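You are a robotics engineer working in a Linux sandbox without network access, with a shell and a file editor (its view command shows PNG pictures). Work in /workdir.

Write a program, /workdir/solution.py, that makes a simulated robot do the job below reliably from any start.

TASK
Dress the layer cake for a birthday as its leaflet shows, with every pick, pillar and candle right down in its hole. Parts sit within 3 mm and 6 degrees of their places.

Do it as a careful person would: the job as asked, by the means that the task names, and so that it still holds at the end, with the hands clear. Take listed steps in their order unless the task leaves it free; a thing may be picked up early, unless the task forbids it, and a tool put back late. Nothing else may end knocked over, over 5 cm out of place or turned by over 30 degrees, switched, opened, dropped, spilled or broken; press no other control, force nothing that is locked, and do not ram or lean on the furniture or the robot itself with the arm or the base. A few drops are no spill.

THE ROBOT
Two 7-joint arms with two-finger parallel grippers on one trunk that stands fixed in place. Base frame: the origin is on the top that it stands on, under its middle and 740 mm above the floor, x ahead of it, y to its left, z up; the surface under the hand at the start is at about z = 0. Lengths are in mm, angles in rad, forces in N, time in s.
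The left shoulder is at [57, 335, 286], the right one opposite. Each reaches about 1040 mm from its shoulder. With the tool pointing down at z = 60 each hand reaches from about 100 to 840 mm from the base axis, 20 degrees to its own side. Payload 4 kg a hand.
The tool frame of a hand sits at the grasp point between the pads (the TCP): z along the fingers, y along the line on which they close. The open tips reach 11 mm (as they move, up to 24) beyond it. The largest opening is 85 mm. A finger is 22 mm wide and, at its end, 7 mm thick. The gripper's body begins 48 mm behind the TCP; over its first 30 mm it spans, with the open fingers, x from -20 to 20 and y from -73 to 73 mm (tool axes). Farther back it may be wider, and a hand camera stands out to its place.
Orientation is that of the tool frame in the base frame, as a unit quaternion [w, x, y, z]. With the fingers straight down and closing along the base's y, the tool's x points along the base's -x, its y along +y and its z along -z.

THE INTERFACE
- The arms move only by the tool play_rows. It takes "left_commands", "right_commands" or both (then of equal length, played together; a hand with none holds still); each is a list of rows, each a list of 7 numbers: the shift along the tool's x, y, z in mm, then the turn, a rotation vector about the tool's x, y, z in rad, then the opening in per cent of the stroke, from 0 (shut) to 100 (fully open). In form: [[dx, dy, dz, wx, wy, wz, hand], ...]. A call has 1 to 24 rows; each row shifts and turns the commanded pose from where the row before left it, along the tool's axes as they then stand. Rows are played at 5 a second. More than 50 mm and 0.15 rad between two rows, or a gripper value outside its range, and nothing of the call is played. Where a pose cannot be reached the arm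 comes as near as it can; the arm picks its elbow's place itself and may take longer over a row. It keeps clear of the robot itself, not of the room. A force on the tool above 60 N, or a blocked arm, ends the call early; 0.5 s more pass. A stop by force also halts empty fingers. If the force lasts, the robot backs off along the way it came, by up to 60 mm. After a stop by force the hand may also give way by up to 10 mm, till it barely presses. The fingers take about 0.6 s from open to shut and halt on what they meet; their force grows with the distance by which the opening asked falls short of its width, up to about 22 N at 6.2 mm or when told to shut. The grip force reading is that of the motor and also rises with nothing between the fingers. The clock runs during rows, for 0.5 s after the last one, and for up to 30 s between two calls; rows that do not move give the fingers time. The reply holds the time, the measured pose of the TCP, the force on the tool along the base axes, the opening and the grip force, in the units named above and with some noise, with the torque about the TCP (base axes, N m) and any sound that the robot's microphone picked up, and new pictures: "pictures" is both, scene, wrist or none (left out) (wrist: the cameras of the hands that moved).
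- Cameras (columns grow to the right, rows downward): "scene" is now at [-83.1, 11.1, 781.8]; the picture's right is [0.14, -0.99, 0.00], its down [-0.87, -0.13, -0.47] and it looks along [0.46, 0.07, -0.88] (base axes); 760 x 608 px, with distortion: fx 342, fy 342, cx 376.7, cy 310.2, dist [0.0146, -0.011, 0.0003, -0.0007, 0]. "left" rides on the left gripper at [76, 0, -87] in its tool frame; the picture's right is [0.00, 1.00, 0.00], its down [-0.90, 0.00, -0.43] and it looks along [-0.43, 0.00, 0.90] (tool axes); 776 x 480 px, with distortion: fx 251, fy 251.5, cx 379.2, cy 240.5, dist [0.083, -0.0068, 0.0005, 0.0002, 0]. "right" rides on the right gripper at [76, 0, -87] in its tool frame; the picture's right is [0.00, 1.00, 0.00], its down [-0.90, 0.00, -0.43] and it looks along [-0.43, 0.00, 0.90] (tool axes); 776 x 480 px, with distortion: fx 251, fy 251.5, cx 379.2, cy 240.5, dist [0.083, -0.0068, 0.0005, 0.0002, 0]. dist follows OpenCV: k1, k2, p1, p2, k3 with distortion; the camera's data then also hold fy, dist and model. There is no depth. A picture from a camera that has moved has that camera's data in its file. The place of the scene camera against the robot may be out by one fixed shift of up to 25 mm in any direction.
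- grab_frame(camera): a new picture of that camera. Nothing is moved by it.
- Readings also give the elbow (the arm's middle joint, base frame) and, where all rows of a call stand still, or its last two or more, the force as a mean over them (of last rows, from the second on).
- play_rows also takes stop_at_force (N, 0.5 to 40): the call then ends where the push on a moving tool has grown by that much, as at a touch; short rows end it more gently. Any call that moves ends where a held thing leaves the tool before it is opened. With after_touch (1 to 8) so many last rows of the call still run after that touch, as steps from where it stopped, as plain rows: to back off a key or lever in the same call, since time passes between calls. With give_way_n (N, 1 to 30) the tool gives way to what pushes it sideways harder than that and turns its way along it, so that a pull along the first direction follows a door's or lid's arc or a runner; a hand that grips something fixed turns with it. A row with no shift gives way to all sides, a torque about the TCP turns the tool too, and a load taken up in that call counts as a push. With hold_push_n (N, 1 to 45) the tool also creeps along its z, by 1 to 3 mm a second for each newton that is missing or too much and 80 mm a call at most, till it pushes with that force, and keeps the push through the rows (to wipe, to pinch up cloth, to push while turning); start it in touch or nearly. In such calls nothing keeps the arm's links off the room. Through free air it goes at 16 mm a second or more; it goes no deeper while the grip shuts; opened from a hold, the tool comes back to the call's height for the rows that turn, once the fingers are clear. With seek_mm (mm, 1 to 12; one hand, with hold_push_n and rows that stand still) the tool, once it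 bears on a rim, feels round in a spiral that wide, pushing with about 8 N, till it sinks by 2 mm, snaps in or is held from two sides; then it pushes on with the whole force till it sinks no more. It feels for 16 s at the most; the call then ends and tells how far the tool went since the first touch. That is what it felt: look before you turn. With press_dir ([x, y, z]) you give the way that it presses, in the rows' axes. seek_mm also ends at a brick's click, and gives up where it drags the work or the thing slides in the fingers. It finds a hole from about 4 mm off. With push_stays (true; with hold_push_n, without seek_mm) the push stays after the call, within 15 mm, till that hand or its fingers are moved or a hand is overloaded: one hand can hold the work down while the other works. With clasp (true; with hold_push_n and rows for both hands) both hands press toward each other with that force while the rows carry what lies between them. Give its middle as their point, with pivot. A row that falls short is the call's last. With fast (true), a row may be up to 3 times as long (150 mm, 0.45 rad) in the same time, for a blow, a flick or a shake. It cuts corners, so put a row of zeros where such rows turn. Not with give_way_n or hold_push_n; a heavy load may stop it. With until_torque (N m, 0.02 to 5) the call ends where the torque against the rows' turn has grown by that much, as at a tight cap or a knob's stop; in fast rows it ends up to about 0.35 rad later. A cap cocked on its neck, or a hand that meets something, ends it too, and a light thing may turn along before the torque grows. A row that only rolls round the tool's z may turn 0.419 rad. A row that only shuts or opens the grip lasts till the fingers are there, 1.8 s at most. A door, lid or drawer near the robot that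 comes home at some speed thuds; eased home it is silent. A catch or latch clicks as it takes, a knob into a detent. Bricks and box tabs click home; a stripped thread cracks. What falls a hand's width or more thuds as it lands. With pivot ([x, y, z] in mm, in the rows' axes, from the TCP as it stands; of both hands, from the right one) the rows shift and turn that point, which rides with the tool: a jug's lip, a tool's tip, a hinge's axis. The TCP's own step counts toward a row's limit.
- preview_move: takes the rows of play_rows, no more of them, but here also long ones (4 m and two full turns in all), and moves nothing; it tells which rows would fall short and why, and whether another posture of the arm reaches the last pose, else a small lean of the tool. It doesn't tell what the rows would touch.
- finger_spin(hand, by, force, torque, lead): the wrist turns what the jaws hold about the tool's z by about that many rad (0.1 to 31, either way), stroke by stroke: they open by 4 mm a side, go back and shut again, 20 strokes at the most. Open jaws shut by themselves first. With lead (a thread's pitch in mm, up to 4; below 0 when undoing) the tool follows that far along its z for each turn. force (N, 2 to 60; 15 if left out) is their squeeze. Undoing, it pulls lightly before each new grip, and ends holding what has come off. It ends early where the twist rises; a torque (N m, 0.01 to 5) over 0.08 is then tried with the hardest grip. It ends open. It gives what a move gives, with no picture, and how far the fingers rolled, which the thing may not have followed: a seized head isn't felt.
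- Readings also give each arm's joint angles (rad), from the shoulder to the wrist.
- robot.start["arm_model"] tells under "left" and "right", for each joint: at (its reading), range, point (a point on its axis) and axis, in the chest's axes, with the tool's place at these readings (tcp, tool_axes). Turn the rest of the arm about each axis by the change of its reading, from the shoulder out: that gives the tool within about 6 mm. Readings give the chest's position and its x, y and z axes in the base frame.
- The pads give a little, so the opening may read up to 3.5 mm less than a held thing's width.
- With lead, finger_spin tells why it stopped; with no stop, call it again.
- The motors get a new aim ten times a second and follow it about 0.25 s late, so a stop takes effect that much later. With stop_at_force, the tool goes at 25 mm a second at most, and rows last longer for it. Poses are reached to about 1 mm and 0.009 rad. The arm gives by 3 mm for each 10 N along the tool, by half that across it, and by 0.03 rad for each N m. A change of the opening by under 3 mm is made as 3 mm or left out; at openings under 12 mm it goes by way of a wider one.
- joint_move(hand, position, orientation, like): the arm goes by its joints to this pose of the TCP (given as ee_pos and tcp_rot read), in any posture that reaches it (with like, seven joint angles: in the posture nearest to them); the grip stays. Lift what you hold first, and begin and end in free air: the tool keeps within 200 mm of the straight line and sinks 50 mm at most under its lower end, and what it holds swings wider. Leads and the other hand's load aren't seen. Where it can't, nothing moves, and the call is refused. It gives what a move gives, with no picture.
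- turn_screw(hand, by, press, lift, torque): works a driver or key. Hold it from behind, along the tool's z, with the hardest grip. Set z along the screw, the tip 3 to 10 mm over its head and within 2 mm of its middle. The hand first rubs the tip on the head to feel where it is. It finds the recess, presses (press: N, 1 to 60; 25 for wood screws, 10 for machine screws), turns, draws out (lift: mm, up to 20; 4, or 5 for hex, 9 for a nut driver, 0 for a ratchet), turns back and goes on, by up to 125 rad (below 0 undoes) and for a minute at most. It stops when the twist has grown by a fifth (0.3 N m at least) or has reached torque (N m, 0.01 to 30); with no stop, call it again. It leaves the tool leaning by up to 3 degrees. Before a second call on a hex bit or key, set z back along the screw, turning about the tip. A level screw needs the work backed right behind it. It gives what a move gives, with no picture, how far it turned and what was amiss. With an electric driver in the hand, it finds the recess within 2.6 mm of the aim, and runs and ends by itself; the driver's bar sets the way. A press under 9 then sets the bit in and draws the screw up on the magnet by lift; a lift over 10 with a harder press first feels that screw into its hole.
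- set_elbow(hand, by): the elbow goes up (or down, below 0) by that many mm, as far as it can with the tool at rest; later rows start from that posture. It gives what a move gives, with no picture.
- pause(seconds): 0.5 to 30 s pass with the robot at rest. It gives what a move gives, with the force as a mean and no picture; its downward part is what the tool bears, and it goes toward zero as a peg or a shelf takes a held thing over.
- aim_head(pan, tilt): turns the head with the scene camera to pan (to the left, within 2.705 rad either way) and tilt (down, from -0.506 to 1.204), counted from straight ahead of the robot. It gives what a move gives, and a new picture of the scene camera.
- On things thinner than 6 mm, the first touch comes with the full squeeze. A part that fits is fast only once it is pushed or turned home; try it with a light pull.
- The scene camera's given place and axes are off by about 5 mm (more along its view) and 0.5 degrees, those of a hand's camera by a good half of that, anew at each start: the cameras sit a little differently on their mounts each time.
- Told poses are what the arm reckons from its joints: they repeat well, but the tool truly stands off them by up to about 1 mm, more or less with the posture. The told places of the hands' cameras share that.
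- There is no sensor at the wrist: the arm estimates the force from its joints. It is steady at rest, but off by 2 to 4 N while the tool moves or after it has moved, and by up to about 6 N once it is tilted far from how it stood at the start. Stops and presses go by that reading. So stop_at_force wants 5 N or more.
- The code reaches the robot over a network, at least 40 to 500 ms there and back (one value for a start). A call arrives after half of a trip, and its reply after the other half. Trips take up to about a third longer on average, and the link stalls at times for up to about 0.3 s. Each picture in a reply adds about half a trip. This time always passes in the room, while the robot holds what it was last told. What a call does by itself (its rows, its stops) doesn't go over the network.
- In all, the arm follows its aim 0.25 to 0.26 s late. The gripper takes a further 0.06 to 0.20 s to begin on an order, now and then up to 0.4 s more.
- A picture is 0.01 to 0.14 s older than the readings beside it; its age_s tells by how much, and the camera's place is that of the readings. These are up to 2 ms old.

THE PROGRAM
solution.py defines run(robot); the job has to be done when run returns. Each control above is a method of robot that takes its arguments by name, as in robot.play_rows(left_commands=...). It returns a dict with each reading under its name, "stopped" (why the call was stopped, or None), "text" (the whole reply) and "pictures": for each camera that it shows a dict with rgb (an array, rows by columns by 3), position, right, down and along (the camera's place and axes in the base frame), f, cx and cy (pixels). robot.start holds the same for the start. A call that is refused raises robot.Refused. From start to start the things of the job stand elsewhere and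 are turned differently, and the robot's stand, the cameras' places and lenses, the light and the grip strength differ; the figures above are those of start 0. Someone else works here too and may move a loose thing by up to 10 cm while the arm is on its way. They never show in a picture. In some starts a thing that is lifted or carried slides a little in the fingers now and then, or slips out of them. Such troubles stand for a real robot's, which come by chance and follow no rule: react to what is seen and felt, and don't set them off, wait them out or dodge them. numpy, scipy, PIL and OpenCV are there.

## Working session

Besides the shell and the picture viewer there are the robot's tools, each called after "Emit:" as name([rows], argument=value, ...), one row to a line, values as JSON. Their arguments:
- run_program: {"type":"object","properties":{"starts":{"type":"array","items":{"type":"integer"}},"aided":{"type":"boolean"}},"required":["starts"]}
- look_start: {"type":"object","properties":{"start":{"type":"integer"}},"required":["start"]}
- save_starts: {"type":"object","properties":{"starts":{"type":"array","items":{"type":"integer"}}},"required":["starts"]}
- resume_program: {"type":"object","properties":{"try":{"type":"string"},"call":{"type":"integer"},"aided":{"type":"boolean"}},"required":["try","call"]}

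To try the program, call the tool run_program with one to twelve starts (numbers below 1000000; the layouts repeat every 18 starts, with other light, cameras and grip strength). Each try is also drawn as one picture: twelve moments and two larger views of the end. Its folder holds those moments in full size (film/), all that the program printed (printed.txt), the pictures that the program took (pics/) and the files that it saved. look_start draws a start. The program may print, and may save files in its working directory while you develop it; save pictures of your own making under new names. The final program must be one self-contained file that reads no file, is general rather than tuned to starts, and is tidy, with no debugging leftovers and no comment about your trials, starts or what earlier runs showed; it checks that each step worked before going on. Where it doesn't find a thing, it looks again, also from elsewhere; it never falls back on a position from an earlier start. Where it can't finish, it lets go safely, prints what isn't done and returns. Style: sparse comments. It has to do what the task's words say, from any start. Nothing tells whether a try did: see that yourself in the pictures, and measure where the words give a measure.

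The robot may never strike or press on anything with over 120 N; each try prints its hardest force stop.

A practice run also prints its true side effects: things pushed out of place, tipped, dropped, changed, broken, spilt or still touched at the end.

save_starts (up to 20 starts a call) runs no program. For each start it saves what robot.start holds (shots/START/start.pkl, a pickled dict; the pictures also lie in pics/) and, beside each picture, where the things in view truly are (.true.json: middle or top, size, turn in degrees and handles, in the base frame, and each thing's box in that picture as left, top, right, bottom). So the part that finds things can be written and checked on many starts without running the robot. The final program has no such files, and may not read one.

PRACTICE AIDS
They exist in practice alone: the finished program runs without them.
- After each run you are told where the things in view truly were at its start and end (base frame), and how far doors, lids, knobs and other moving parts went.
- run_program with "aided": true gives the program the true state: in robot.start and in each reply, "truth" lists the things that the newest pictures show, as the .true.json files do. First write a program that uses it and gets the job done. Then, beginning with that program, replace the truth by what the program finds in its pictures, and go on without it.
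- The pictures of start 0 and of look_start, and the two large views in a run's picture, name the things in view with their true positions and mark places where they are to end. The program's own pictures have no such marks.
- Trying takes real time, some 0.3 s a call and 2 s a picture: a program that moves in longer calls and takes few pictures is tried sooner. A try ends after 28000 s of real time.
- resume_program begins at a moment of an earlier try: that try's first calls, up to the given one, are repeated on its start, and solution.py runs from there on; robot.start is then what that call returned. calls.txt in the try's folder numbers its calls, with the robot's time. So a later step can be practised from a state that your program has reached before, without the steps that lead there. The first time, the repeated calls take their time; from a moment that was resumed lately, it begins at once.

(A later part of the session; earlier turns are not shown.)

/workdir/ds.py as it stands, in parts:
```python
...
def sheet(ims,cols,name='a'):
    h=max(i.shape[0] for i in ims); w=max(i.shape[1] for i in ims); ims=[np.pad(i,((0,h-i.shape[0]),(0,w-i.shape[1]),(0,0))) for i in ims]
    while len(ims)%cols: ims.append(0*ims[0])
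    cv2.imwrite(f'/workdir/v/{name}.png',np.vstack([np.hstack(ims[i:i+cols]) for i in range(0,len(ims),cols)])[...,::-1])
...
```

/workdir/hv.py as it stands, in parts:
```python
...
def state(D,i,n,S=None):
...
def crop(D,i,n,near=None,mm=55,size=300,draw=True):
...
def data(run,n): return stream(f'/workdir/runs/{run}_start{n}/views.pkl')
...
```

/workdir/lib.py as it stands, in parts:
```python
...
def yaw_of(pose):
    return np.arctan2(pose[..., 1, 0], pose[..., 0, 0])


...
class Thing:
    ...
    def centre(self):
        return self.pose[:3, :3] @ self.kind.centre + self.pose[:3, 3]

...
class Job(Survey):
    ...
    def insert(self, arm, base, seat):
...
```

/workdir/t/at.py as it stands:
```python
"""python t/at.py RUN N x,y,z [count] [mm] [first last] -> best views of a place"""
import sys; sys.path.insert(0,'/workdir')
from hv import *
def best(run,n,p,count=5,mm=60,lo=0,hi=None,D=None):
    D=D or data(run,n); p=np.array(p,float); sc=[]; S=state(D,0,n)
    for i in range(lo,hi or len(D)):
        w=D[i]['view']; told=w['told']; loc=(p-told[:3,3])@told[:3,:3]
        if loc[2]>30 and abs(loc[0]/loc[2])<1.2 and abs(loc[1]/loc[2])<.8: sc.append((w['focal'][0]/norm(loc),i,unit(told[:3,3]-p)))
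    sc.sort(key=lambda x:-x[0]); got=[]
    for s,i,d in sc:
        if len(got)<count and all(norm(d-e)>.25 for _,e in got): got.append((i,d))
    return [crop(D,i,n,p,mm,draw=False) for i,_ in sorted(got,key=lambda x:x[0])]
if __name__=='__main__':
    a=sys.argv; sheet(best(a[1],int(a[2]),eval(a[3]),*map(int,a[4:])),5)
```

```bash
cd /workdir && grep -E '!!|GAVE|GONE|SOUND|lost|push|REFUSED|==' runs/026_start113/log.txt | awk '$1>=1180' | cut -c1-130 | awk '{k=$4 $5 $6 $7; if (k!=p) print; p=k}' | head -150 | cut -c1-110
```

```text
1189 727 193 !!  the left arm did not get there: stopped in row 3 (left hand): the force on the tool changed b
1190 729 194 == bee at [354.1 220.5   5.9] yaw 149 tilt 79
1192 730 194   push bee left [-0.4 -0.6 -0.7] [ 41.7 -41.7   0. ]
1203 736 195 !!  the left arm did not get there: stopped in row 2 (left hand): the force on the tool changed b
1204 738 196 == bee at [354.  220.5   5.9] yaw 149 tilt 79
1206 739 196   push bee left [-0.4 -0.6 -0.7] [ 41.7 -41.7   0. ]
1216 744 197 !!  the left arm did not get there: stopped in row 3 (left hand): the force on the tool changed b
1217 746 198 == bee at [354.  220.4   5.9] yaw 150 tilt 79
1227 750 199   push bee left [-0.4 -0.6 -0.7] [ 59.4 -59.4   0. ]
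1238 756 200 !!  the left arm did not get there: stopped in row 3 (left hand): the force on the tool changed b
1239 758 201 == bee at [354.1 220.4   5.9] yaw 150 tilt 79
1241 759 201   push bee left [-0.4 -0.6 -0.7] [ 59.4 -59.4   0. ]
1251 764 202 !!  the left arm did not get there: stopped in row 3 (left hand): the force on the tool changed b
1252 766 203 == bee at [353.9 220.6   5.9] yaw 149 tilt 79
1253 767 203   push bee left [-0.4 -0.6 -0.7] [ 59.4 -59.4   0. ]
1264 772 204 !!  the left arm did not get there: stopped in row 3 (left hand): the force on the tool changed b
1264 774 205 == bee at [354.1 220.3   5.9] yaw 150 tilt 79
1274 778 206   push bee left [-0.4 -0.6 -0.7] [ 59.4 -59.4   0. ]
1284 783 207 !!  the left arm did not get there: stopped in row 3 (left hand): the force on the tool changed b
1285 785 208 == bee at [354.1 220.6   5.9] yaw 149 tilt 79
1287 786 208   push bee left [-0.4 -0.6 -0.7] [ 41.7 -41.7   0. ]
1296 791 209 !!  the left arm did not get there: stopped in row 3 (left hand): the force on the tool changed b
1297 793 210 == bee at [353.7 220.3   5.9] yaw 150 tilt 79
1299 794 210   push bee left [-0.4 -0.6 -0.7] [ 59.4 -59.4   0. ]
1310 800 211 !!  the left arm did not get there: stopped in row 3 (left hand): the force on the tool changed b
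1311 802 212 == bee at [353.7 220.5   5.9] yaw 150 tilt 79
1319 806 213   push bee left [-0.4 -0.6 -0.7] [ 59.4 -59.4   0. ]
1329 811 214 !!  the left arm did not get there: stopped in row 3 (left hand): the force on the tool changed b
1330 813 215 == bee at [354.1 220.8   5.9] yaw 149 tilt 79
1333 814 215   push bee left [-0.4 -0.6 -0.7] [ 59.4 -59.4   0. ]
1342 819 216 !!  the left arm did not get there: stopped in row 3 (left hand): the force on the tool changed b
1343 821 217 == bee at [354.1 220.5   5.9] yaw 149 tilt 79
1345 822 217   push bee left [-0.4 -0.6 -0.7] [ 59.4 -59.4   0. ]
1356 828 218 !!  the left arm did not get there: stopped in row 3 (left hand): the force on the tool changed b
1357 830 219 == bee at [354.1 220.5   5.9] yaw 150 tilt 79
1366 834 220   push bee left [-0.4 -0.6 -0.7] [ 59.4 -59.4   0. ]
1377 840 221 !!  the left arm did not get there: stopped in row 3 (left hand): the force on the tool changed b
1377 842 222 == bee at [354.1 220.5   5.9] yaw 149 tilt 79
1379 843 222   push bee left [-0.4 -0.6 -0.7] [ 59.4 -59.4   0. ]
1389 848 223 !!  the left arm did not get there: stopped in row 3 (left hand): the force on the tool changed b
1390 850 224 == bee at [353.9 220.5   5.9] yaw 150 tilt 79
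1392 851 224   push bee left [-0.4 -0.6 -0.7] [ 59.4 -59.4   0. ]
1403 857 225 !!  the left arm did not get there: stopped in row 3 (left hand): the force on the tool changed b
1404 859 226 == bee at [354.  220.3   5.9] yaw 150 tilt 79
1414 863 227   push bee left [-0.4 -0.6 -0.7] [ 59.4 -59.4   0. ]
1424 869 228 !!  the left arm did not get there: stopped in row 3 (left hand): the force on the tool changed b
1425 871 229 == bee at [354.  220.3   5.9] yaw 150 tilt 79
1428 872 229   push bee left [-0.4 -0.6 -0.7] [ 41.7 -41.7   0. ]
1438 878 230 !!  the left arm did not get there: stopped in row 2 (left hand): the force on the tool changed b
1439 879 230 GAVE UP the left arm did not get there: stopped in row 2 (left hand): the force on the tool chang
1439 880 231 == pillar at [318.2 398.9  10.9] yaw 173 tilt 91 TRUE [0.8 1.1 0.1] yaw 81.0 tilt 92
1536 948 244 == pillar at [ 278.5 -266.9   38.9] yaw 73 tilt 91
1554 956 247   lost pillar [ 289.5 -260.3   38.9]
1554 956 247 !!  the pillar is not where it was
1600 977 258 == pillar at [ 290.  -247.8   38.9] yaw 66 tilt 91
1636 990 262 !!  the pillar lies otherwise than it seemed
1642 993 263 == pillar at [306.9 264.8  50. ] yaw 0 tilt 0 TRUE [ 1.1 -1.8 -0. ] yaw -89.0 tilt 0
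1719 1061 273 == pillar at [ 296.6 -224.8   38.9] yaw 66 tilt 91
1753 1072 277 !!  the pillar lies otherwise than it seemed
1758 1075 278 == pillar at [ 293.6 -237.4   38.9] yaw -102 tilt 91
1771 1080 280   lost pillar [ 293.  -237.5   38.9]
1771 1080 280 !!  the pillar is not where it was
1799 1095 289 == pillar at [338.5 231.3  10.9] yaw -93 tilt 91 TRUE [-0.5  2.7  0.1] yaw -8.0 tilt 91
1823 1100 290   push bee right [-0.4  0.7 -0.5] [21.7 81.1  0. ]
1839 1107 291 !!  the right arm did not get there: stopped in row 10 (right hand): the force on the tool chang
1862 1118 296 == pillar at [340.9 236.   10.9] yaw -98 tilt 91 TRUE [-2.9 -0.   0.1] yaw -9.0 tilt 91
1882 1122 297   push bee left [-0.3 -0.2 -0.9] [ 21.7 -81.1   0. ]
1896 1128 298 !!  the pillar can't be gripped where it is
1927 1141 305 == pillar at [338.6 234.4  10.9] yaw -96 tilt 91 TRUE [-0.6  0.6  0.1] yaw -11.0 tilt 91
1945 1145 306   push bee left [-0.3  0.1 -0.9] [-15.3 -57.    0. ]
1961 1153 307 !!  the pillar can't be gripped where it is
1992 1168 314 == pillar at [ 280.  -270.6   38.6] yaw -111 tilt 91
2030 1186 318 !!  the fingers missed the pillar
2034 1189 319 == pillar at [ 279.7 -269.2   38.6] yaw -107 tilt 91
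2068 1207 323 !!  the fingers missed the pillar
2073 1210 324 == pillar at [ 281.1 -269.3   38.6] yaw -111 tilt 91
2100 1223 328 !!  the fingers missed the pillar
2107 1226 329 == pillar at [ 283.3 -269.8   38.6] yaw -116 tilt 91
2121 1233 332 !!  the pillar lies otherwise than it seemed
2127 1236 333 == pillar at [ 292.4 -237.8   38.6] yaw 62 tilt 91
2155 1252 337 !!  the fingers missed the pillar
2160 1255 338 == pillar at [ 292.5 -237.3   38.6] yaw 61 tilt 91
2179 1264 342   lost pillar [ 291.7 -244.    38.6]
2179 1264 342 !!  the pillar is not where it was
2191 1270 345 == pillar at [ 293.6 -229.5   38.1] yaw -110 tilt 91
2212 1279 349   lost pillar [ 287.  -259.7   38.1]
2212 1279 349 !!  the pillar is not where it was
2221 1285 352 == pillar at [ 327.  -264.4   38. ] yaw 73 tilt 91
2226 1287 353   lost pillar [ 327.  -264.4   38. ]
2226 1287 353 !!  the pillar is not where it was
2247 1299 360 == pillar at [ 283.3 -272.5   38. ] yaw 74 tilt 91
2264 1306 363 !!  the pillar lies otherwise than it seemed
2269 1309 364 == pillar at [ 278.9 -272.6   38. ] yaw 73 tilt 91
2296 1324 368 !!  the fingers missed the pillar
2300 1327 369 == pillar at [ 284.1 -260.1   38. ] yaw 63 tilt 91
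2328 1343 373 !!  the fingers missed the pillar
2334 1346 374 == pillar at [ 283.8 -259.7   38. ] yaw 64 tilt 91
2351 1355 378 !!  the pillar lies otherwise than it seemed
2356 1358 379 == pillar at [ 288.1 -250.4   38. ] yaw -115 tilt 91
2370 1365 382 !!  the pillar lies otherwise than it seemed
2376 1368 383 == pillar at [ 290.5 -235.9   38. ] yaw 68 tilt 91
2390 1375 386 !!  the pillar lies otherwise than it seemed
2395 1378 387 == pillar at [ 288.2 -240.    38. ] yaw -118 tilt 91
2419 1393 391 !!  the fingers missed the pillar
2424 1396 392 == pillar at [ 288.8 -240.4   38. ] yaw -117 tilt 91
2451 1410 396 !!  the fingers missed the pillar
2456 1413 397 == pillar at [ 287.9 -241.4   38. ] yaw -117 tilt 91
2481 1423 401   lost pillar [ 289.  -240.6   38. ]
2481 1423 401 !!  the pillar is not where it was
2500 1433 406 == pillar at [ 278.6 -272.3   37.6] yaw -113 tilt 91
2530 1445 410 !!  the pillar lies otherwise than it seemed
2536 1448 411 == pillar at [ 296.5 -228.1   37.6] yaw 71 tilt 91
2565 1465 415 !!  the fingers missed the pillar
2570 1468 416 == pillar at [ 294.9 -227.4   37.6] yaw 66 tilt 91
2598 1484 420 !!  the fingers missed the pillar
2603 1487 421 == pillar at [ 295.3 -227.3   37.6] yaw 66 tilt 91
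2630 1503 425 !!  the fingers missed the pillar
2635 1506 426 == pillar at [ 295.2 -227.3   37.6] yaw 64 tilt 91
2654 1515 430 !!  the pillar lies otherwise than it seemed
2659 1518 431 == pillar at [ 278.5 -270.4   37.6] yaw -110 tilt 91
2665 1520 432   lost holder [ 308.2 -114.5    7.6]
2689 1536 435 !!  the fingers missed the pillar
2694 1539 436 == pillar at [ 277.7 -270.1   37.6] yaw -107 tilt 91
2720 1549 440 !!  the pillar lies otherwise than it seemed
2726 1552 441 == pillar at [ 294.5 -232.    37.6] yaw 73 tilt 91
2734 1556 443   lost pillar [ 325.6 -262.6   37.6]
2734 1556 443 !!  the pillar is not where it was
2737 1557 443 GAVE UP the pillar is not where it was
```

```bash
cd /workdir && awk '$1>=796 && $1<=822' runs/026_start113/log.txt | cut -c1-330; sed -n '485,502p' runs/026_start113/calls.txt | cut -c1-260; python t/at.py 026 113 354,220,10 10 110 120 175
```

```text
 800 489 138   cake 0.54 0.54 [0.5 0.1 0. ] -0.1 
 800 489 138   cand bee 0.66 [353. 221.   6.] 0.19
 800 489 138 == bee at [352.8 221.1   5.8] yaw 145 tilt 79
 805 491 139   refit bee match 0.82 n 50 vote 0.94 shown 1.00 d [-0.5 -0.6  0. ] [-0.   0.  -0.4]
 805 491 139   refit rack match 0.61 n 95 vote 0.74 shown 0.85 d [-1.6 -2.2 -0. ] [ 0.  -0.  -0.4]
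 809 492 139   push bee left [-0.3 -0.2 -0.9] [ 41.7 -41.7   0. ]
 811 494 140   refit bee match 0.80 n 48 vote 0.95 shown 1.00 d [-0.3  0.6  0. ] [-0.   0.  -0.4]
 811 494 140   refit rack match 0.61 n 82 vote 0.73 shown 0.70 d [-0.3  0.4  0. ] [0.  0.  0.1]
 816 497 140    settle 2 [ 0.3 -0.7 -0.3]
 817 498 140 STOP play_rows stopped in row 3 (left hand): the force on the tool changed by as much as was asked; the c
 819 499 140 !!  the left arm did not get there: stopped in row 3 (left hand): the force on the tool changed by as much as was asked; the commanded pose now lies on the row's line, as far along as the tool got
 820 501 141   cake 0.55 0.55 [0.5 0.1 0. ] -0.1 
 820 501 141 == bee at [122.  308.6  17.9] yaw -10 tilt 135 TRUE [-0.   0.4  1.1] yaw 171.0 tilt 135
485 794.4 s play_rows
486 794.4 s grab_frame
487 799.3 s play_rows
488 800.0 s play_rows
489 800.1 s grab_frame
490 805.0 s play_rows
491 805.7 s play_rows
492 809.3 s play_rows
493 810.2 s play_rows
494 811.0 s play_rows
495 815.3 s play_rows
496 816.0 s play_rows
497 816.8 s play_rows
498 817.9 s play_rows
499 819.9 s play_rows
500 820.6 s play_rows
501 820.7 s grab_frame
502 823.4 s play_rows
```

View /workdir/v/a.png

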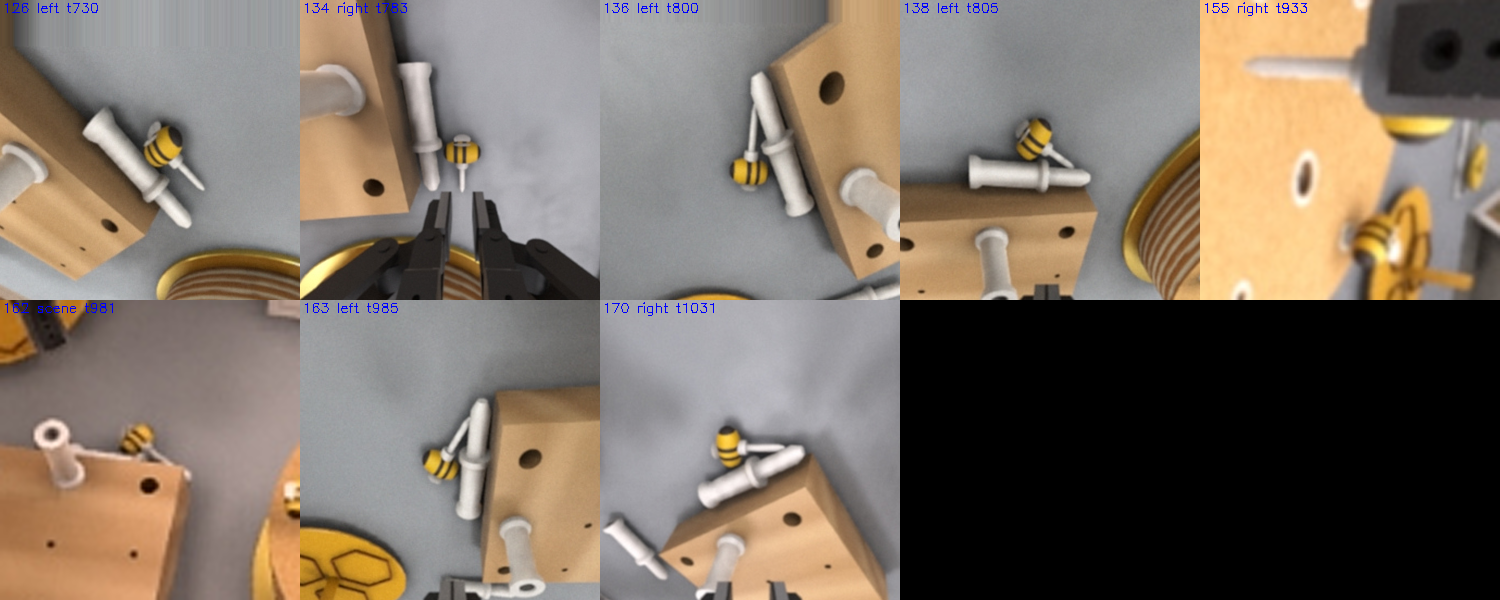

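```bash
cd /workdir && grep -E '!!|GAVE|GONE|SOUND|lost|push|REFUSED|==|plan|cand|explore' runs/026_start110/log.txt | awk '$1>=500 && $1<1420' | cut -c1-130
```

```text
 539 322  94 == bee at [419.6 374.5   8. ] yaw 173 tilt 90
 556 329  94   push pillar left [ 0.1 -0.6 -0.8] [-17.  -29.4   0. ]
 569 335  95 !!  the bee can't be gripped where it is
 570 337  96   explore [ 325. -186.   37.] ['bee', 'pillar']
 573 340  98   cand pillar 0.23 [ 369. -221.   39.] -0.02
 573 340  98   explore [421. 321.   9.] ['bee', 'pillar']
 578 343 100   cand bee 0.71 [420. 374.   8.] -0.0
 578 343 100   cand pillar 0.75 [421. 293.  11.] -0.02
 578 343 100 == bee at [419.7 374.    8. ] yaw 173 tilt 90
 584 346 101   plan left hand over w 4 gap 10.0 [-0.  0. -1.] [-9.8 -0.  17.4] [ 1. -0. -0.]
 670 409 115 == bee at [353.6 355.8   5.8] yaw -96 tilt 79 TRUE [ 0.4 -0.8  0.2] yaw 85.0 tilt 79
 696 414 116   push bee left [-0.6 -0.5 -0.7] [-34.   0.   0.]
 711 422 117 !!  the left arm did not get there: stopped in row 9 (left hand): the force on the tool changed by as much as was ask
 712 424 118   explore [328. 363.   9.] ['bee']
 717 427 120   cand bee 0.57 [342. 355.   6.] 0.19
 717 427 120 == bee at [342.1 355.    5.8] yaw -94 tilt 79 TRUE [0.9 1.  0.2] yaw 85.0 tilt 79
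 731 430 121   push bee left [-0.6 -0.5 -0.7] [-34.   0.   0.]
 744 436 122 !!  the bee can't be gripped where it is
 745 438 123   explore [316. 366.   8.] ['bee']
 750 441 125   cand bee 0.49 [327. 355.   6.] 0.19
 750 441 125 == bee at [327.  355.    5.8] yaw -94 tilt 79 TRUE [ 1.  -0.   0.2] yaw 85.0 tilt 79
 782 447 126   push bee left [-0.1 -0.6 -0.8] [32.8  8.8  0. ]
 797 454 127 !!  the bee can't be gripped where it is
 798 456 128   explore [337. 363.   9.] ['bee']
 803 459 130   cand bee 0.63 [349. 354.   6.] 0.19
 803 459 130 == bee at [349.1 354.    5.8] yaw -101 tilt 79 TRUE [0.9 0.  0.2] yaw 79.0 tilt 79
 815 462 131   push bee left [-0.3 -0.5 -0.8] [-34.   0.   0.]
 830 470 132 !!  the bee can't be gripped where it is
 831 472 133   explore [292. 354.   8.] ['bee']
 835 475 135   cand bee 0.6 [325. 353.   8.] -0.0
 835 475 135 == bee at [324.9 352.7   8. ] yaw -99 tilt 90 TRUE [1.1 0.3 0. ] yaw 80.0 tilt 90
 855 479 136   push bee left [-0.1 -0.6 -0.8] [32.8  8.8  0. ]
 871 487 137 !!  the bee can't be gripped where it is
 872 489 138   explore [370. 390.   8.] ['bee']
 876 492 140   cand bee 0.51 [347. 349.   8.] -0.0
 876 492 140   cand bee 0.23 [356. 348.  59.] -0.71
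 876 492 140 == bee at [347.  349.5   8. ] yaw -109 tilt 90 TRUE [ 1.   0.5 -2. ] yaw 70.0 tilt 79
 898 498 142   push bee left [-0.6 -0.5 -0.7] [-34.   0.   0.]
 913 505 143 !!  the bee can't be gripped where it is
 914 507 144   explore [313. 360.   9.] ['bee']
 920 510 146   cand bee 0.47 [325. 348.   8.] -0.0
 920 510 146   cand bee 0.23 [322. 348.  51.] 0.34
 920 510 146 == bee at [324.5 348.5   8. ] yaw -110 tilt 90 TRUE [0.5 0.5 0. ] yaw 69.0 tilt 90
 941 514 147   push bee left [-0.1 -0.6 -0.8] [32.8  8.8  0. ]
 954 521 148 !!  the bee can't be gripped where it is
 955 523 149   explore [334. 363.   8.] ['bee']
 966 527 151   cand bee 0.25 [341. 346.  14.] -0.14
 966 527 151   explore [331. 354.   9.] ['bee']
 975 531 153   cand bee 0.27 [342. 348.   8.] 0.0
 975 531 153   explore [325. 198.  50.] ['bee']
 983 535 155   explore [379. 213.  50.] ['bee']
 991 539 157   explore [ 112. -147.    8.] ['bee']
 997 542 159   explore [151. 198.   8.] ['bee']
1008 546 161   explore [ 388. -294.    8.] ['bee']
1014 549 163   explore [ 175. -453.    8.] ['bee']
1020 552 165   explore [514. 429.   8.] ['bee']
1025 555 167   explore [ 499. -177.    8.] ['bee']
1032 558 169   explore [160. 432.   8.] ['bee']
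1042 562 171   cand bee 0.32 [330. 345.  10.] 0.34
1042 562 171   explore [331. 354.   9.] ['bee']
1047 565 173   cand bee 0.32 [327. 342.  10.] 0.34
1047 565 173   explore [331. 354.   9.] ['bee']
1063 570 175   cand bee 0.42 [343. 349.   5.] 0.18
1063 570 175 == bee at [343.3 349.3   5. ] yaw -109 tilt 79 TRUE [ 0.7 -0.3  1. ] yaw 72.0 tilt 79
1087 574 176   push bee left [-0.1 -0.6 -0.8] [57.  15.3  0. ]
1102 581 177 !!  the bee can't be gripped where it is
1104 584 178   explore [367. 408.   8.] ['bee']
1110 587 180   cand bee 0.49 [374. 343.   6.] 0.19
1110 587 180 == bee at [262.8  73.8   8. ] yaw -71 tilt 90 TRUE [0.2 0.2 2. ] yaw -70.0 tilt 95
1118 588 180   push bee right [ 0.3 -0.2 -0.9] [-80.6 -80.6   0. ]
1136 595 181 !!  the bee can't be gripped where it is
1142 599 182   explore [190.   3.   8.] ['bee']
1146 602 184   cand bee 0.7 [200.   8.   8.] -0.0
1146 602 184 == bee at [200.5   8.1   8. ] yaw -60 tilt 90 TRUE [1.5 1.9 0. ] yaw -60.0 tilt 90
1160 606 185   plan right hand over w 4 gap 10.2 [-0.  0. -1.] [-9.8  0.  17.4] [1. 0. 0.]
1247 677 199 == bee at [373.8 342.9   5.8] yaw -134 tilt 79 TRUE [ 2.2 -1.9  0.2] yaw 47.0 tilt 79
1267 683 200   push bee left [-0.3 -0.2 -0.9] [-80.6  80.6   0. ]
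1282 689 201 !!  the left arm did not get there: stopped in row 18 (left hand): the force on the tool changed by as much as was as
1284 692 202   explore [343. 381.   9.] ['bee']
1288 695 204   cand bee 0.66 [351. 369.   8.] -0.0
1288 695 204 == bee at [351.3 369.    8. ] yaw -152 tilt 90 TRUE [ 0.7  0.  -2. ] yaw 28.0 tilt 79
1297 698 205   plan left hand over w 4 gap 3.8 [-0.2 -0.1 -1. ] [-12.7  -0.   20.2] [ 1.  0. -0.]
1304 703 207 !!  the left arm did not get there: stopped in row 3 (left hand): the force on the tool changed by as much as was ask
1306 705 208 == bee at [351.7 370.5   8. ] yaw -149 tilt 90 TRUE [ 0.3 -1.5 -2. ] yaw 28.0 tilt 79
1307 706 208   plan left hand over w 4 gap 4.1 [-0.2 -0.1 -1. ] [-12.7   0.   20.2] [ 1. -0. -0.]
1315 711 210 !!  the left arm did not get there: stopped in row 4 (left hand): the force on the tool changed by as much as was ask
1316 713 211 == bee at [351.6 370.4   8. ] yaw -150 tilt 90 TRUE [ 0.4 -1.4 -2. ] yaw 28.0 tilt 79
1325 716 212   plan left hand over w 4 gap 4.1 [-0.2 -0.1 -1. ] [-12.7   0.   20.4] [ 1.  0. -0.]
1332 721 214 !!  the left arm did not get there: stopped in row 4 (left hand): the force on the tool changed by as much as was ask
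1334 723 215 == bee at [351.7 370.6   8. ] yaw -150 tilt 90 TRUE [ 0.3 -1.6 -2. ] yaw 28.0 tilt 79
1341 725 215   push bee left [-0.3 -0.2 -0.9] [-59.4  59.4   0. ]
1357 732 216 !!  the bee can't be gripped where it is
1358 734 217   explore [301. 420.   9.] ['bee']
1363 737 219   cand bee 0.67 [309. 410.   8.] 0.0
1363 737 219 == bee at [309.3 410.2   8. ] yaw -170 tilt 90 TRUE [-0.3 -2.2  0. ] yaw 10.0 tilt 90
1377 741 220   plan right hand over w 4 gap 6.0 [-0.   0.3 -1. ] [-10.9  -0.   16.4] [1.  0.  0.3]
```

```bash
cd /workdir && cat src/e_arm.py
```

```text
# ---------------------------------------------------------------- moving an arm

TRAVEL_HEIGHT = 110.0
BERTH = 50.0
TOUCH_FORCE = 3.0
WIGGLE = 1.7


class Arm:
    def __init__(self, robot, name, things):
        self.robot, self.name, self.things = robot, name, things
        self.side = 1 if name == "left" else -1
        self.other = None
        self.opening = 20.0
        self.held = self.grip = self.use = None
        self.tries = 0
        self.random = np.random.default_rng(1)
        self.read(robot.start)
        self.aim = self.pose

    def read(self, reply):
        self.pose = shift(reply[self.name + "_ee_pos"])
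        self.pose[:3, :3] = Rotation.from_quat(np.roll(reply[self.name + "_tcp_rot"], -1)).as_matrix()
        self.q = np.array(reply[self.name + "_joint angles"], float)
        self.width = reply[self.name + "_gripper_width"]
        self.force = np.array(reply[self.name + "_ft_force"], float)
        if self.held:
            self.held.pose = self.pose @ self.grip

    def call(self, control, **arguments):
        try:
            reply = getattr(self.robot, control)(**arguments)
        except self.robot.Refused as refusal:
            raise NoWay(f"{control} was refused: {refusal}") from refusal
        self.read(reply)
        self.other.read(reply)
        if reply["stopped"]:
            self.aim = self.pose
        return reply

    def hold(self, thing, use):
        self.held, self.use, self.tries = thing, use, 0
        self.grip = squared(thing.kind, inv(self.pose) @ thing.pose, self.width)

    def rows(self, poses):
        """The rows through the poses. They count from the last aim, unless the arm is far off that."""
        error = untwist(inv(self.aim) @ self.pose)
        if norm(error[:3]) > 3 or norm(error[3:]) > 0.02:
            self.aim = self.pose
        steps = untwist(inv(np.concatenate([self.aim[None], poses[:-1]])) @ poses)
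        self.aim = poses[-1]
        return np.c_[steps, np.full(len(steps), 100 * self.opening / STROKE)].tolist()

    def play(self, poses, **options):
        """Plays a row to each pose; returns why that was stopped, if it was.

        A light hold is at times told as lost; the move then goes on."""
        for _ in range(len(poses) // 24 + 8):
            stopped = self.call("play_rows", **{self.name + "_commands": self.rows(poses[:24])}, **options)["stopped"]
            if not stopped:
                poses = poses[24:]
            elif "left the tool" in stopped and all(arm.width > 2 for arm in (self, self.other) if arm.held):
                first = norm(untwist(inv(self.pose) @ poses[:24]) * [1, 1, 1, 300, 300, 300]).argmin()
                poses = np.concatenate([line(self.pose, poses[first]), poses[first + 1:]])
                continue
            if stopped or not len(poses):
                break
        return stopped

    def follow(self, poses, **options):
        stopped = self.play(poses, **options)
        if stopped or norm(self.pose[:3, 3] - poses[-1, :3, 3]) > 8:
            raise Trouble(f"the {self.name} arm did not get there: {stopped}")

    def move(self, goal, step=40.0, **options):
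        self.follow(line(self.pose, goal, step), **options)

    def above(self, pose, least=0):
        """The nearest pose straight above that is in free air."""
        poses = shift(np.arange(least, 260, 10)[:, None] * Z) @ pose
        hand, things = self.hand(poses), [thing for thing in self.obstacles() if thing.kind is not TRUNK]
        gaps = np.minimum(room(hand, things), height(hand) - TRAVEL_HEIGHT + 20)
        return poses[np.argmax(gaps.clip(max=22) - 0.03 * np.arange(len(poses)))]

    def rise(self):
        """Goes straight up into free air, or as far as the joints allow."""
        poses = line(self.pose, self.above(self.pose), 20)
        in_reach = slack(track(self.q, self.side, poses)) > min(0.1, slack(self.q) - 0.05)
        poses = poses[np.logical_and.accumulate(in_reach)]
        if len(poses) and poses[-1, 2, 3] > self.pose[2, 3] + 1:
            self.follow(poses)

    def settle(self, goal, level, within, steps=7):
        """Corrects the aim till the hand truly stands at some level over a goal; returns the aim for the goal."""
        tip = (self.grip[:3, 3] if self.held else finger_reach(self.opening) * Z)[None]
        for _ in range(steps):
            miss = (apply(goal, tip) - apply(self.pose, tip))[0] + level * Z
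            if norm(miss * [1, 1, 0.5]) < within:
                break
            self.follow((shift(0.6 * miss) @ self.aim)[None])
        note("   settle", _, miss.round(2))  #dev
        return shift(-level * Z) @ self.aim

    def lower(self, goal, depth, wiggle):
        """Steps down into a hole, most finely at its rim and its end; returns the height at which the hand is borne.

        With wiggle, each step just under the rim is a small circle."""
        rim = np.arange(depth + 4.2, max(depth - 5, 2), -0.8)
        forces = []
        for level in np.r_[rim, np.arange(rim[-1] - 2, 2.5, -2), np.arange(2, -0.5, -0.8)]:
            circle = ring(level, WIGGLE, 8)[:8 * (wiggle and rim[-1] <= level < depth)]
            stopped = self.play(shift(np.vstack([circle, level * Z])) @ goal)
            limit = TOUCH_FORCE + 1.5 * (2 < level < rim[-1])
            if stopped or len(forces) > 1 and self.force[2] > np.median(forces[:5]) + limit:
                note("   felt %.1f" % level, np.round(forces, 1), self.force, untwist(inv(self.aim) @ self.pose)[:3], stopped)  #dev
                break
            forces.append(self.force[2])
        else: note("   free", np.round(forces, 1), self.force, untwist(inv(self.aim) @ self.pose)[:3])  #dev
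        return level

    def stay(self):
        return [0.0] * 6 + [100 * self.opening / STROKE]

    def set_opening(self, width):
        self.opening = float(np.clip(width, 0, STROKE))
        self.call("play_rows", **{self.name + "_commands": [self.stay()] * 2})

    def hand(self, poses):
        """Balls for the hand and for what it holds."""
        balls = hand_balls(round(self.width if self.held else self.opening))
        if self.held:
            balls = np.vstack([balls, place_balls(self.grip, self.held.kind.balls)])
        return place_balls(poses, balls)

    def bulk(self, q):
        return np.concatenate([self.hand(links(q, self.side)[-1]), limb_balls(q, self.side)], -2)

    def obstacles(self, *but):
        return [t for t in self.things if t not in (self.held, self.other.held) + but]

    def limb_room(self, q):
        """The clearance of the links, also that of the hand from its own upper arm."""
        limbs, hand = limb_balls(q, self.side), self.hand(links(q, self.side)[-1])[..., PAD_BALLS::3, None, :]
        own = norm(hand[..., :3] - limbs[..., None, 8:, :3]) - hand[..., 3] - limbs[..., None, 8:, 3]
        return np.minimum.reduce([room(limbs[..., :11, :], self.obstacles()), height(limbs) - 100, own.min((-1, -2))])

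    def free_room(self, q, shared=True):
        """The clearance of the whole arm on its travels; shared counts the other arm in."""
        hand = self.hand(links(q, self.side)[-1])
        gap = np.minimum.reduce([self.limb_room(q), room(hand, self.obstacles()), height(hand) - TRAVEL_HEIGHT + 20])
        return np.minimum(gap, ball_gap(self.bulk(q), self.other.bulk(self.other.q)) - 10) if shared else gap

    def can_follow(self, q, poses, shared=False):
        """Whether the joints and links allow the straight ways through the poses."""
        if len(poses) < 2:
            return np.ones(q.shape[:-1], bool)
        path = track(q, self.side, polyline(poses))
        gap = self.limb_room(path)
        if shared:
            gap = np.minimum(gap, ball_gap(self.bulk(path)[..., ::2, :], limb_balls(self.other.q, -self.side)) - 10)
        return (slack(path).min(0) > 0.17) & (gap.min(0) > 5)

    def awkwardness(self, poses):
        q = postures(poses, self.side)
        return (strain(q, self.side) + 0.35 * np.abs(q - self.q).max(-1)).min(-1)

    def posture_for(self, poses, shared=False):
        """The best posture at the first of the poses from which the others can be followed."""
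        q = postures(poses[0], self.side)
        q = pull(q[slack(q) > 0.17], self.side, poses[0])
        if len(q):
            q = q[self.free_room(q, shared) > 8]
        if len(q):
            q = q[self.can_follow(q, poses, shared)]
        return q[np.argmin(strain(q, self.side) + 0.3 * norm(q - self.q))] if len(q) else None

    def fill(self, way):
        """For each leg of a route, the postures along it, a row apart."""
        legs = []
        for start, end in zip(way, way[1:]):
            tools = links(np.linspace(start, end, 30), self.side)[-1]
            steps = untwist(inv(tools[:-1]) @ tools[1:])
            length = np.cumsum(np.r_[0, np.maximum(norm(steps[:, :3]) / 44, norm(steps[:, 3:]) / 0.13) + 1e-6])
            marks = np.linspace(0, length[-1], int(length[-1]) + 2)[1:]
            legs.append(start + np.interp(marks, length, np.linspace(0, 1, 30))[:, None] * (end - start))
        return legs

    def gives_berth(self, ends, path):
        """Whether a path keeps off all things, and well off the cake and the leaflet, but near its ends."""
        tools = links(np.vstack([ends, path]), self.side)[-1]
        hand, away = self.hand(tools), norm(tools[:, None, :3, 3] - tools[:2, :3, 3])
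        shunned = [thing for thing in self.obstacles() if thing.placed or thing.kind is LEAFLET]
        return all((gaps > (gaps[:2] - 3 + 0.3 * away).min(1).clip(max=most)).all()
                   for gaps, most in ((room(hand, shunned), BERTH), (room(hand, self.obstacles()), 20)))

    def route(self, poses, shared):
        """The legs of a way through free air along which the joints can run evenly."""
        goal = self.posture_for(poses, shared)
        if goal is not None:
            ends = np.array([self.q, goal])
            margin = min(20, self.free_room(ends, shared).min() - 3)
            tools = links(ends, self.side)[-1]
            vias = [ends[:0]]
            for away in (70 * Z, 150 * Z, 230 * Z, -100 * tools[:, :3, 2], 70 * Z - 100 * tools[:, :3, 2]):
                clear = track(ends, self.side, shift(np.linspace(0, 1, 4)[1:, None, None] * away) @ tools)[-1]
                vias += [clear[:1], clear[1:], clear]
            random = ends.mean(0) + self.random.normal(size=(300, 7)) * np.linspace(0.15, 0.8, 300)[:, None]
            for i, via in enumerate(random[slack(random) > 0.17][:150]):
                vias.append(np.array([clear[0], via, clear[1]]) if i % 2 else via[None])
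            for via in vias:
                if not len(via) or slack(via).min() > 0.17 and self.free_room(via, shared).min() > margin:
                    legs = self.fill([self.q, *via, goal])
                    path = np.vstack(legs)
                    if all(self.gives_berth(ends, part) and self.free_room(part, shared).min() > margin
                           for part in (path[::-5], path)):
                        return legs
        raise NoWay(f"the {self.name} arm finds no way")

    def rows_serve(self, start, path, poses):
        """Whether rows, in which the elbow goes its own way, do as well as the postures of a path."""
        if not len(path):
            return True
        real = track(start, self.side, links(path, self.side)[-1])
        return (slack(real).min() > min(0.17, slack(start) - 0.02)
                and self.free_room(real).min() > min(12, self.free_room(np.array([start, path[-1]])).min() - 6)
                and strain(real[-1], self.side) < strain(path[-1], self.side) + 0.6
                and self.can_follow(real[-1], poses, True))

    def travel(self, poses, shared=False):
        """Goes through free air to the first of the poses, ready to follow the others.

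        The other arm makes way, unless shared says that it has to stay."""
        if not shared:
            path = np.vstack([self.q, *self.route(poses, False)])
            ahead = track(path[-1], self.side, polyline(poses)) if len(poses) > 1 else path[:0]
            self.other.make_way(self.bulk(np.vstack([path, ahead]))[:, PAD_BALLS:].reshape(-1, 4))
        legs = self.route(poses, True)
        path = np.vstack(legs)
        tools = np.concatenate([links(path[:-1], self.side)[-1], poses[:1]])
        if not self.rows_serve(self.q, path, poses):
            apart = np.flatnonzero(ball_gap(self.hand(tools), self.other.hand(self.other.pose)) > 55)
            if not len(apart) or not self.rows_serve(path[apart[-1]], path[apart[-1] + 1:], poses):
                raise NoWay(f"the {self.name} arm has no room to swing")
            if apart[0]:
                self.follow(tools[:apart[0] + 1])
            for i in np.cumsum([len(leg) for leg in legs]) - 1:
                if apart[0] < i < apart[-1]:
                    self.swing(path[i])
            self.swing(path[apart[-1]])
            tools = tools[min(apart[-1] + 1, len(tools) - 1):]
        self.follow(tools)

    def try_travel(self, poses, shared=False):
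        try:
            self.travel(poses, shared)
        except NoWay:
            return False
        return True

    def swing(self, q):
        tool = links(q, self.side)[-1]
        quaternion = np.roll(Rotation.from_matrix(tool[:3, :3]).as_quat(), 1)
        stopped = self.call("joint_move", hand=self.name, position=tool[:3, 3].tolist(),
                            orientation=quaternion.tolist(), like=q.tolist())["stopped"]
        if stopped:
            raise Trouble(f"the {self.name} arm was stopped: {stopped}")
        self.aim = tool

    def make_way(self, swept):
        """Gets as far out of some balls as it can."""
        swept = swept[np.unique(np.round(swept / 25), axis=0, return_index=True)[1]]
        now = ball_gap(self.bulk(self.q), swept)
        if now > 45:
            return
        bearing, far, z, roll = combos(rad(np.arange(-20, 130, 20)) * self.side, (340, 440), (230, 340, 450), rad([0, 90, -90]))
        places = (shoulder(self.side) + heading(bearing) * far[:, None]) * [1, 1, 0] + Z * z[:, None]
        poses = frame(places, -Z, self.pose[:3, 0] + 1e-3 * X) @ turn("z", roll)
        q = postures(poses, self.side)
        cost = strain(q, self.side) + np.abs(q - self.q).max(-1)
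        gaps = ball_gap(self.bulk(q[np.arange(len(q)), cost.argmin(1)])[:, ::2], swept)
        cost = cost.min(1) + np.maximum(90 - gaps, 0) / 15 + 50 * (gaps < now + 10)
        any(self.try_travel(poses[i:i + 1], True) for i in np.argsort(cost)[:40] if cost[i] < 50)
```

```bash
cd /workdir && python - <<'E'
import sys; sys.path.insert(0,'/workdir')
from hv import *
D=data('026',110)
ims=[crop(D,i,110,np.array([345,350,10.]),130,300,False) for i in (115,118,123,128,133,174,178,199,202,206)]
sheet(ims,5)
S=state(D,115,110)
for t in S.things: print(t.kind.name,t.centre.round(),round(np.degrees(yaw_of(t.pose))))
E
```

```text
trunk [-29.   0. 327.] 0
head [-130.    0.  750.] 0
cake [373.  11.  38.] 1
leaflet [1038.  -42.  945.] 1
next work place [ 152. 1509.  140.] 1
plate [529. 282.  36.] 60
rack [305. 265.  21.] 0
hive [ 452. -161.   17.] 1
hexagon cake [ 178. -151.   18.] 32
rack [ 340. -213.   14.] 1
hexagon cake [ 288. -353.   18.] 61
hexagon cake [ 183. -276.   18.] 15
pillar [357. 262.  50.] 0
pillar [358. 208.  50.] 0
candle [ 364. -265.   35.] 0
candle [ 362. -165.   35.] 0
candle [ 363. -215.   35.] 0
bee [354. 356.   6.] -96
holder [ 409. -252.    8.] -80
holder [ 504. -226.    8.] -90
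holder [ 423. -333.    8.] 27
bee [263.  74.   8.] -71
bee [452.  59.  76.] 121
bee [369. 103.  76.] -180
bee [292.  53.  76.] -118
pillar [421. 293.  11.] 99
bee [296. -38.  77.] -59
```

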